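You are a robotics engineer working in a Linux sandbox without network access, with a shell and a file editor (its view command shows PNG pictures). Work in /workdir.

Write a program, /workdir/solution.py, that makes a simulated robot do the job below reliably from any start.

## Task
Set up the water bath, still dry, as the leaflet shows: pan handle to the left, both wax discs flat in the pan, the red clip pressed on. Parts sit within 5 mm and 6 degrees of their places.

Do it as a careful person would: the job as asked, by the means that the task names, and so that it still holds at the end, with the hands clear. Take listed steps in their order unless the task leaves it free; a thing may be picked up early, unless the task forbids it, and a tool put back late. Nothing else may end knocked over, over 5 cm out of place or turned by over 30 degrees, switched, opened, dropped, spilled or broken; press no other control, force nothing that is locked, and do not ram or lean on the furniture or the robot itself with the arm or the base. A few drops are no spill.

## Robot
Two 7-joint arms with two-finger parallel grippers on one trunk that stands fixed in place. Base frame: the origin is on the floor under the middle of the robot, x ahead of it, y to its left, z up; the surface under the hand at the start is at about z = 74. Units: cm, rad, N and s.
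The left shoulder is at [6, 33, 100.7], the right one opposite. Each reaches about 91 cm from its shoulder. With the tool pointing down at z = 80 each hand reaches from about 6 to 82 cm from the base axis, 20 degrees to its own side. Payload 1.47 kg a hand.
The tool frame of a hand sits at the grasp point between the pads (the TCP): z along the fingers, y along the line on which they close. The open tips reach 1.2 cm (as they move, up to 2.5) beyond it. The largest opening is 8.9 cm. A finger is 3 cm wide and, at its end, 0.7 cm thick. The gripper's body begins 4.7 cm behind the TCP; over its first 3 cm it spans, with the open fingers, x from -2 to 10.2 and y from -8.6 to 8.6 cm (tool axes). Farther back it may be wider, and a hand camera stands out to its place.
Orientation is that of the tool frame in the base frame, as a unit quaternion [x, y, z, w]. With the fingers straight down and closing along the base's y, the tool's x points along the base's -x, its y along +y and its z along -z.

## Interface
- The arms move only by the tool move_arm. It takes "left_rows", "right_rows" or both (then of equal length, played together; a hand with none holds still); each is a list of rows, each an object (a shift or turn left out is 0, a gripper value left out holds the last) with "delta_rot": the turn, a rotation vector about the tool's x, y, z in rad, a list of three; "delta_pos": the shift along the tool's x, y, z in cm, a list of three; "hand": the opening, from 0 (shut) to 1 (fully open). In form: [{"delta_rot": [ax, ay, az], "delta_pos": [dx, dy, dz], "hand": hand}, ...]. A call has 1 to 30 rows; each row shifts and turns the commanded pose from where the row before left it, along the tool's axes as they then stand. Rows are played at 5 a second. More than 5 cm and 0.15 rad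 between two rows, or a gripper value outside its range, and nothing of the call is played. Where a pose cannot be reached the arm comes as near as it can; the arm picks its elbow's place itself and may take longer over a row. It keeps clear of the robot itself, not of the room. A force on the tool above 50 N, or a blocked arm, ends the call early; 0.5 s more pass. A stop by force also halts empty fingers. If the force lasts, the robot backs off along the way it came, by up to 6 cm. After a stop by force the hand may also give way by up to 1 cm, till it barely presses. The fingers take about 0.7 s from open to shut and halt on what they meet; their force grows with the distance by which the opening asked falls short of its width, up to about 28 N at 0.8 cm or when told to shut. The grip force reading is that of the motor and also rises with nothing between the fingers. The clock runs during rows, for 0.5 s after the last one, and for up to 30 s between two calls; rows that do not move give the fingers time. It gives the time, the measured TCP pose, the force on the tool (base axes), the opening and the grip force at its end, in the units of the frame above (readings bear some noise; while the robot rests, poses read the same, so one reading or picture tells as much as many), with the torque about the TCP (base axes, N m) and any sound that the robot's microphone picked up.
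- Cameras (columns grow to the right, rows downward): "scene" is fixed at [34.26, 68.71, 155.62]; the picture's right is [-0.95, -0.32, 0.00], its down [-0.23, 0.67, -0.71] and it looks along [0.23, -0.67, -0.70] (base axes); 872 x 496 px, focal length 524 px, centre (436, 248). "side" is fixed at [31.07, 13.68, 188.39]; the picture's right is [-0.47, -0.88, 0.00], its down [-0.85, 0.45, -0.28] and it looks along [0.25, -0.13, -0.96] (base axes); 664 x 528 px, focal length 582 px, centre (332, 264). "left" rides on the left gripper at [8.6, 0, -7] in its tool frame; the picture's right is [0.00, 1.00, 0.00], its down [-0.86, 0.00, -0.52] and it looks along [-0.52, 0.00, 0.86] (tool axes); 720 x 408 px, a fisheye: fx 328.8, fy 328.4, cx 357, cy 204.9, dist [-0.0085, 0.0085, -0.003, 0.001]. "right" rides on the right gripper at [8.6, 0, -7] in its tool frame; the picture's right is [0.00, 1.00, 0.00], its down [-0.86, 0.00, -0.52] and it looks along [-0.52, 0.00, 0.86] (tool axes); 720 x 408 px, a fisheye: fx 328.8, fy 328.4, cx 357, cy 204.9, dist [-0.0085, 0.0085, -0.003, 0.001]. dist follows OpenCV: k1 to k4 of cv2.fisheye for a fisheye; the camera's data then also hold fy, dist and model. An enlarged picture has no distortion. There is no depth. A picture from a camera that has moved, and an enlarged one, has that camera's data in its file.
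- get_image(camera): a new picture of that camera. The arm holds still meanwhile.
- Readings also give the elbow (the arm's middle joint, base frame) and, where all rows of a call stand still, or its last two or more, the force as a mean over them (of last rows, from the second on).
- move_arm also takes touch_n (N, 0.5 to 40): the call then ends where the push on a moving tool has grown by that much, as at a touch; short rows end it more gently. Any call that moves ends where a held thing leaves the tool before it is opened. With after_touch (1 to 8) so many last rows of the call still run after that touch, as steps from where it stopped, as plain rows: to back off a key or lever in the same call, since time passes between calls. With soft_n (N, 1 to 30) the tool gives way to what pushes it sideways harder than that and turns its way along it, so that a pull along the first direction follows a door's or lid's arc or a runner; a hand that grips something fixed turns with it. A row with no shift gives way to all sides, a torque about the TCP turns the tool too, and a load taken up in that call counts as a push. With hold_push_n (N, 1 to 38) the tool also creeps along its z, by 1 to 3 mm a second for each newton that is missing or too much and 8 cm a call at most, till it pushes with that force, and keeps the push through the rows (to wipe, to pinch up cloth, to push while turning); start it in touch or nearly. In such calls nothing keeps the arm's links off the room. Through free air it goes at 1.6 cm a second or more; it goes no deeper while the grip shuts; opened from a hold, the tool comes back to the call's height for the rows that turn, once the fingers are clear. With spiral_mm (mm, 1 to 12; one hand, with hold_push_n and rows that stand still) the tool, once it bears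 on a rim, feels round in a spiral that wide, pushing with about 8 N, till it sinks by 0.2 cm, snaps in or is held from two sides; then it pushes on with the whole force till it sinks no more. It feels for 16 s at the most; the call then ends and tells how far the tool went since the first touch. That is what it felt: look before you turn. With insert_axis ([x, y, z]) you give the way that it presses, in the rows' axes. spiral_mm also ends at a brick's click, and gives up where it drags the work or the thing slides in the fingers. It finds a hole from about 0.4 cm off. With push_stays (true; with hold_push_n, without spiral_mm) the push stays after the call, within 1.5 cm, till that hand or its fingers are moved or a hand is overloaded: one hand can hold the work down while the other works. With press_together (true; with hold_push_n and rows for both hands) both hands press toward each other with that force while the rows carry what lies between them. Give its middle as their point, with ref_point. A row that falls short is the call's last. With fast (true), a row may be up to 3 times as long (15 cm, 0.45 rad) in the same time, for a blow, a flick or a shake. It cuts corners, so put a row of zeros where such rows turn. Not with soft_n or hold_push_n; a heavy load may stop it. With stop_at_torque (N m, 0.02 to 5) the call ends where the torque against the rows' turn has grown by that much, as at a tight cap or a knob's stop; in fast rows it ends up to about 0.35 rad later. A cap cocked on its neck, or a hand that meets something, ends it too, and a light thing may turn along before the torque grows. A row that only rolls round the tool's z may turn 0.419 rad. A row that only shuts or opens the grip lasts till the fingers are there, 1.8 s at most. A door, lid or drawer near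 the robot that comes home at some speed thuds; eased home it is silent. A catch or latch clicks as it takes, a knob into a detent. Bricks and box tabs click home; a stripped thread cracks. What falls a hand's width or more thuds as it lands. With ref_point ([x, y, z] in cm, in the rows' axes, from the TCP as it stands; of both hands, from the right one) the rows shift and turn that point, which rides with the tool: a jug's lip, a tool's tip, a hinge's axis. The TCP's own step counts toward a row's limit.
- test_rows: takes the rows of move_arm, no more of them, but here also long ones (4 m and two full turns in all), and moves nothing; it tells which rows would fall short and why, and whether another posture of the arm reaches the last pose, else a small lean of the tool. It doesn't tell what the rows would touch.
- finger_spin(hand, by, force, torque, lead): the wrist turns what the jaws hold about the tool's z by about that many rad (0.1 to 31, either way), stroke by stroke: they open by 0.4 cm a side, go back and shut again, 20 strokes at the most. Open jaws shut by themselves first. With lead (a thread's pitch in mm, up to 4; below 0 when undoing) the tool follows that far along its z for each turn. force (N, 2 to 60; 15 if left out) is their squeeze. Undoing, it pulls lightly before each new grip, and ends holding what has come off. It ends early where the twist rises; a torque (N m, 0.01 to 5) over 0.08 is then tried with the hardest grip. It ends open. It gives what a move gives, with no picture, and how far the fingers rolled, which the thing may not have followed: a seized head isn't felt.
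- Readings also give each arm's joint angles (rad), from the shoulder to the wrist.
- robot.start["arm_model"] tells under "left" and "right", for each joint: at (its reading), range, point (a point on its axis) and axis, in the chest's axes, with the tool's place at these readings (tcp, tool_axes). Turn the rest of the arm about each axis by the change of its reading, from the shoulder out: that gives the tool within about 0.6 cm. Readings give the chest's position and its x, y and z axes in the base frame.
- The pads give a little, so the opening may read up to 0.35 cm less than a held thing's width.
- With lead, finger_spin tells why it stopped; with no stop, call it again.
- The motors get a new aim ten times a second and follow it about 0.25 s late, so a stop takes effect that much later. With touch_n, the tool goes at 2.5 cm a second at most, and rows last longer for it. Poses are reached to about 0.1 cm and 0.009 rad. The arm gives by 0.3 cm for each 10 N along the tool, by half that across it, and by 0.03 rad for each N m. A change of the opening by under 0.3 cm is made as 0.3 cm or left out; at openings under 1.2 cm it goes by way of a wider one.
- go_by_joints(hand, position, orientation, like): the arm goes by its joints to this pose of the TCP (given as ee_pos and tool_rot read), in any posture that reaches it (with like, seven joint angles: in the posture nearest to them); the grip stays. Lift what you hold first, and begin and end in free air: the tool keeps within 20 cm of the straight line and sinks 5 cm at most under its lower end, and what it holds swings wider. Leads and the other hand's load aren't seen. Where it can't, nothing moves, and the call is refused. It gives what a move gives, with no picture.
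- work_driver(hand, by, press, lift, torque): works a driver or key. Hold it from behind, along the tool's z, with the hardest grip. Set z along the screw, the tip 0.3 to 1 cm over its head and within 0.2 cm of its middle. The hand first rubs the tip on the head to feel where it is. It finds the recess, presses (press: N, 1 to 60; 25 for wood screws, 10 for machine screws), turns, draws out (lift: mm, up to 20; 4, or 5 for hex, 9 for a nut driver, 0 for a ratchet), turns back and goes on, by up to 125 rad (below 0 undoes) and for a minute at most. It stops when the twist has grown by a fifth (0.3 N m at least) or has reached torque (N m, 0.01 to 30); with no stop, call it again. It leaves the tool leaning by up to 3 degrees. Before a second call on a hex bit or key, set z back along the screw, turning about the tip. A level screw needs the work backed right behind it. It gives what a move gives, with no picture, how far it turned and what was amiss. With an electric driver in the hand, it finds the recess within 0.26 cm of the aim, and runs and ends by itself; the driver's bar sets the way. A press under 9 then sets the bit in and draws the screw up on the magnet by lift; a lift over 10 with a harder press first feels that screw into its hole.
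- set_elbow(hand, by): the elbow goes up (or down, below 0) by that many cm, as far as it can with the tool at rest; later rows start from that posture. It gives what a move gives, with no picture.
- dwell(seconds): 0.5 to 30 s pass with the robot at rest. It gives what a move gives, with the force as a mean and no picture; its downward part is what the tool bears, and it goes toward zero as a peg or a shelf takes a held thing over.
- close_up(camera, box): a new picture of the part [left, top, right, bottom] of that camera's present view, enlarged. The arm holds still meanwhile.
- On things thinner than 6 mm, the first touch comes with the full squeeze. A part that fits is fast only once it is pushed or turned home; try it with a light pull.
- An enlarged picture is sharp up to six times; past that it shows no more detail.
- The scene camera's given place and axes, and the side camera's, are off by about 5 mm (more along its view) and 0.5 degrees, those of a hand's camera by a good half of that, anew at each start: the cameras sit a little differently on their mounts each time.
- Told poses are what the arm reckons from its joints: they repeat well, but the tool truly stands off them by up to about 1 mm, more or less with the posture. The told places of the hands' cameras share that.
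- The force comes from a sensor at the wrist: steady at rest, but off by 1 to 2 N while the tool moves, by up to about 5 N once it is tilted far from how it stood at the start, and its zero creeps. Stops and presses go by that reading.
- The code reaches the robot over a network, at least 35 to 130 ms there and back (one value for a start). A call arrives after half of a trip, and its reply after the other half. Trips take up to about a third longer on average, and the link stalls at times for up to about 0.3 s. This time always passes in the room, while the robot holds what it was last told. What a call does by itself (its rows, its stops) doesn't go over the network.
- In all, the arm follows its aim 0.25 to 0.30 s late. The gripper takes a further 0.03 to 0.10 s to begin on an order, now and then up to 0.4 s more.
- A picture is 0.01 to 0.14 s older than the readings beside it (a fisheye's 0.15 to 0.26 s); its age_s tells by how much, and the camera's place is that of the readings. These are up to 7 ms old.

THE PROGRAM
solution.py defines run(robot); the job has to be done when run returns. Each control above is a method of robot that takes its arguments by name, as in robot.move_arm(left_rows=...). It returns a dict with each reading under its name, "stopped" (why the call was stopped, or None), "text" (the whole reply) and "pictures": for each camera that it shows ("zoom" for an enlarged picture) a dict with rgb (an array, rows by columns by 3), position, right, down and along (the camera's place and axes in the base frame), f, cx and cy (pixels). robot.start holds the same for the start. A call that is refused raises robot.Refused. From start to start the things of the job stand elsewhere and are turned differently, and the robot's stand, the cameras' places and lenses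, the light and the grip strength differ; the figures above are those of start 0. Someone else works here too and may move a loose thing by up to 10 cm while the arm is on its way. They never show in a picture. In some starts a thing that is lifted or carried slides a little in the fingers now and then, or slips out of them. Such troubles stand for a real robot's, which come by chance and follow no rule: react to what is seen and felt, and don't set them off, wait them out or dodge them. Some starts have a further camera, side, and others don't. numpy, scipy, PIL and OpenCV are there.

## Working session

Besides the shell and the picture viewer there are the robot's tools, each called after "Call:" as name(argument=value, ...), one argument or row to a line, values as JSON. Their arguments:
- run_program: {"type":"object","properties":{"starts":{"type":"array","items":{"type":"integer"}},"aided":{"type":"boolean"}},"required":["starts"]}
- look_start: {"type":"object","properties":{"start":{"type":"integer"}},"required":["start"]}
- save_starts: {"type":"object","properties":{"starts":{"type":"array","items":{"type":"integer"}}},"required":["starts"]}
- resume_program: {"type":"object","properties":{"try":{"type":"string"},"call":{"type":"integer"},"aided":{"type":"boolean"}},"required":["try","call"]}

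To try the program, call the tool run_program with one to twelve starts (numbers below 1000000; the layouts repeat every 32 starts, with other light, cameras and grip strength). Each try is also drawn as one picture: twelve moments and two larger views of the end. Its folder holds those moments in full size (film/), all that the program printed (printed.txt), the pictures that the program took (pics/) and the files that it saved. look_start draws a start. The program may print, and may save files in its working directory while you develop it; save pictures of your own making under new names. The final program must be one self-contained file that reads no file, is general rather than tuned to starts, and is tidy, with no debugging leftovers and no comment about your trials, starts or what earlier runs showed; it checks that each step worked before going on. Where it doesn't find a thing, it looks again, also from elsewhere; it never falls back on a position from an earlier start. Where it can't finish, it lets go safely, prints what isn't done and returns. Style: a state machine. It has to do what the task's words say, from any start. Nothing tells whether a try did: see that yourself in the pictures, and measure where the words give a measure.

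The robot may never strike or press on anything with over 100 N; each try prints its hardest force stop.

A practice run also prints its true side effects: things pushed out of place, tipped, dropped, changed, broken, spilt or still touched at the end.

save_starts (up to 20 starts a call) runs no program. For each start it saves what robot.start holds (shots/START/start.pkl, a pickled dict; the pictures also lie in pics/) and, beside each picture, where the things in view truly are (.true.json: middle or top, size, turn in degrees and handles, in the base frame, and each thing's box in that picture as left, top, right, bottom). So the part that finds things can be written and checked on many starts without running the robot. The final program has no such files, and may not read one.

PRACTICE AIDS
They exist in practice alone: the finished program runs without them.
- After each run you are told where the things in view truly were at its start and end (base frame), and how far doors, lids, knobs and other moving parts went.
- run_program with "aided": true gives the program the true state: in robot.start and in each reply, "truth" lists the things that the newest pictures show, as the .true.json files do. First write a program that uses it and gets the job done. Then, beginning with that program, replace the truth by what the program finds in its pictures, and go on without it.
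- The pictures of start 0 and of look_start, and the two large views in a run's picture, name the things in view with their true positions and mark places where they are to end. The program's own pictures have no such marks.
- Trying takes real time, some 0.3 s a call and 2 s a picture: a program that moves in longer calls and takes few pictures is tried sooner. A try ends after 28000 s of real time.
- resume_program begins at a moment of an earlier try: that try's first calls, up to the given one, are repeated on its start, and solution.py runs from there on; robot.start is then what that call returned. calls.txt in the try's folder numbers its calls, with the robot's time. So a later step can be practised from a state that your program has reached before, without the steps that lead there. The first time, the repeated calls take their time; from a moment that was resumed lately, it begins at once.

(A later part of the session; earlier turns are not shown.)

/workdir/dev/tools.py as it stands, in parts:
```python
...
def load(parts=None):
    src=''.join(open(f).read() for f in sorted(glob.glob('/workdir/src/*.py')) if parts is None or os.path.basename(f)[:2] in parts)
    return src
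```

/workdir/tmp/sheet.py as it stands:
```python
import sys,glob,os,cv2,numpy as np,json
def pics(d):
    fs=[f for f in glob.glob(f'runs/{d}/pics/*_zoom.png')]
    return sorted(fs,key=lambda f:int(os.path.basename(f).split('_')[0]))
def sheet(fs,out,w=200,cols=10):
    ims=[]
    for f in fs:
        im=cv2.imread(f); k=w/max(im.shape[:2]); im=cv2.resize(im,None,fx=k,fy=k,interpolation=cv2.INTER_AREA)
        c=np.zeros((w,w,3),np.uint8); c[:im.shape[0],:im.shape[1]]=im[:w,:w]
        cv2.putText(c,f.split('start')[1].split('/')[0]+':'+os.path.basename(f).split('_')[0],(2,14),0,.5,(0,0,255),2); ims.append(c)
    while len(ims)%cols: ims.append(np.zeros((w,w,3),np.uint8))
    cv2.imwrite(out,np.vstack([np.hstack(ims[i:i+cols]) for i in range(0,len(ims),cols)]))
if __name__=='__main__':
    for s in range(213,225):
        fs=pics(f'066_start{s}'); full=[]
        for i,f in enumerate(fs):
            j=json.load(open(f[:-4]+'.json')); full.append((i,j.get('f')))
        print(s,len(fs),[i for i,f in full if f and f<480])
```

View /workdir/tmp/a.png

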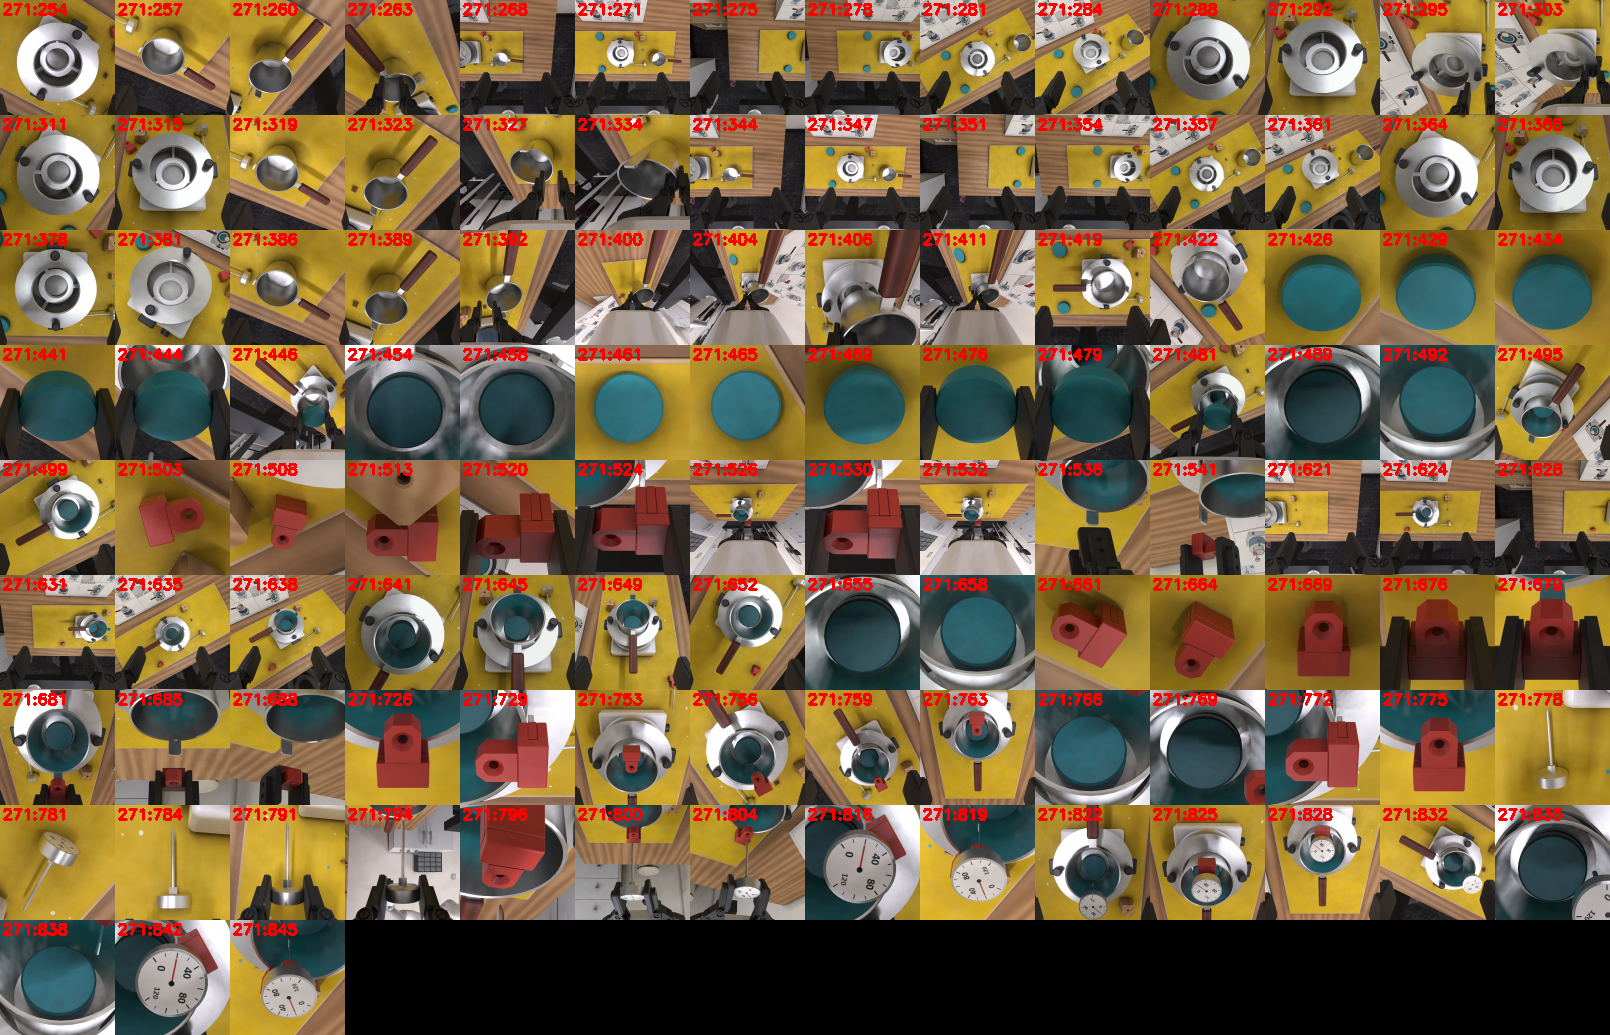

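```bash
cd /workdir && python3 - <<'E'
import sys,json,glob; sys.path.insert(0,'tmp')
from sheet import *
run=lambda s:f'078_start{s}' if s<267 else f'079_start{s}'
rows=[pics(run(s))[-6] for s in range(257,277)]+[pics(run(276))[-1]]
for s in (258,264):
    fs=pics(run(s)); J=[json.load(open(f[:-4]+'.json')) for f in fs]
    st=[i for i,j in enumerate(J) if abs(abs(j['position'][1])-40)<1.5 and j['position'][2]>120 and j['f']<480]
    st=[i for k,i in enumerate(st) if i>12 and (k==0 or i-st[k-1]>4)]
    print(s,st)
    for i in st: rows+=fs[i-3:i+4]
sheet(rows,'tmp/a.png',w=190,cols=7)
E
cmp solution.py tmp/final_077.py && cmp solution.py runs/079_start276/solution.py && echo same; grep -n -E "open\(|pickle|np\.load|imread|truth" solution.py; grep -n "#" solution.py | grep -v -- "-----" | cut -c1-140
```

```text
258 [36, 68]
264 [25, 45]
same
32:# Poses and solids
332:# The things and the hand.  A part's origin is the middle of its foot.  In the finished bath all
333:# parts have the warmer's axes: x to the robot's right, y away from it.
349:# Where to look first for the clip and the thermometer, in the warmer's frame.
363:# The room behind the board that the hands keep out of while the leaflet has not been found.
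453:# Fitting shapes to pictures
559:# Stiffnesses that tie a fit to its start: against shifts along x, y, z, then turns about them.
629:# Searching for things
634:# The maps of evidence: one for each direction of an edge, then one for each colour.
849:# The ways in which the clip may lie when it is not upright.
883:# Arms
1125:# The parts, their grasps and their places
1439:# Planning
1816:# Skills
1819:# The box that is searched, and the left hand's places to look from, as (TCP, yaw, lean) with
1820:# angles in degrees; the right hand's are their mirror images.
1825:# The yaws and the leans, in degrees, from which close-ups are chosen.
1875:    # Looking
2073:    # Handling
2261:# The job
2264:# Distances and angles from a seat: what is aimed for, what will do where it is hard to better,
2265:# and what the task allows.
2268:AWKWARD = 3.5       # the cost of a move from which a way by a free spot is sought
2269:NEAR = 0.9          # the height over its seat at which a held part is measured last
2270:LEAST_NUDGE = 0.15  # the shortest slide that is worth making
2271:MOST_DRIFT = 0.3    # a part that ends up further from where it was left has slid
```

View /workdir/tmp/a.png

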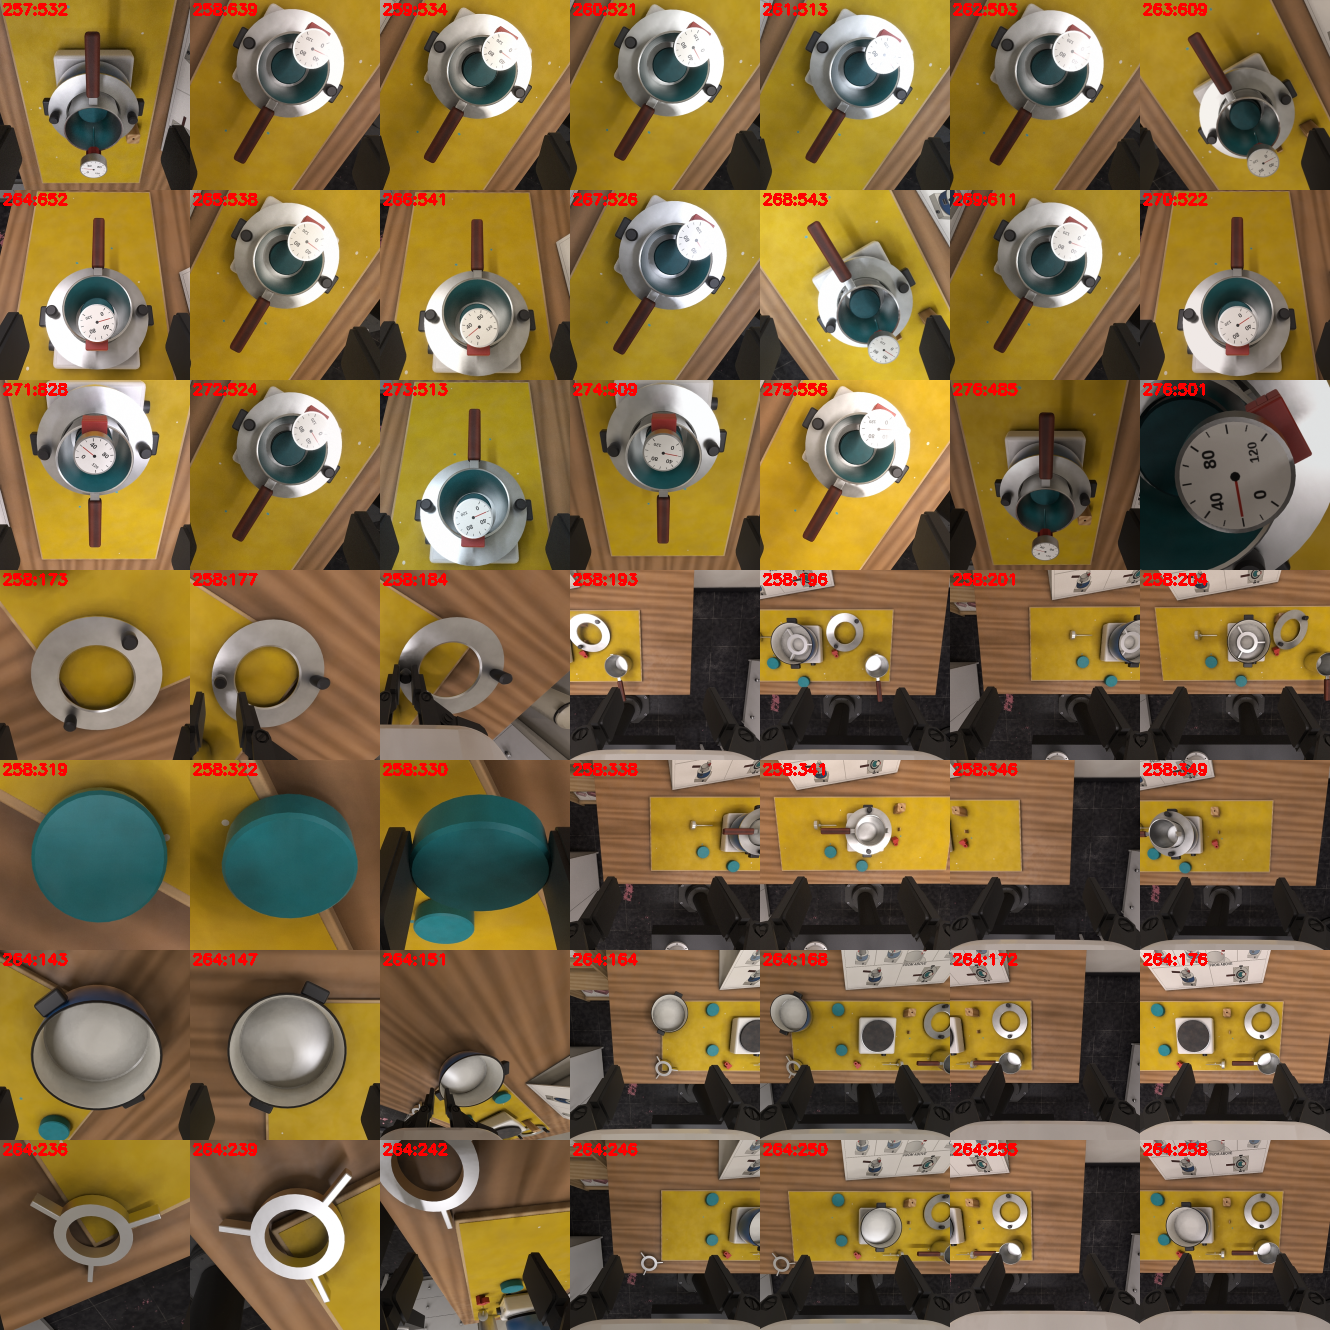

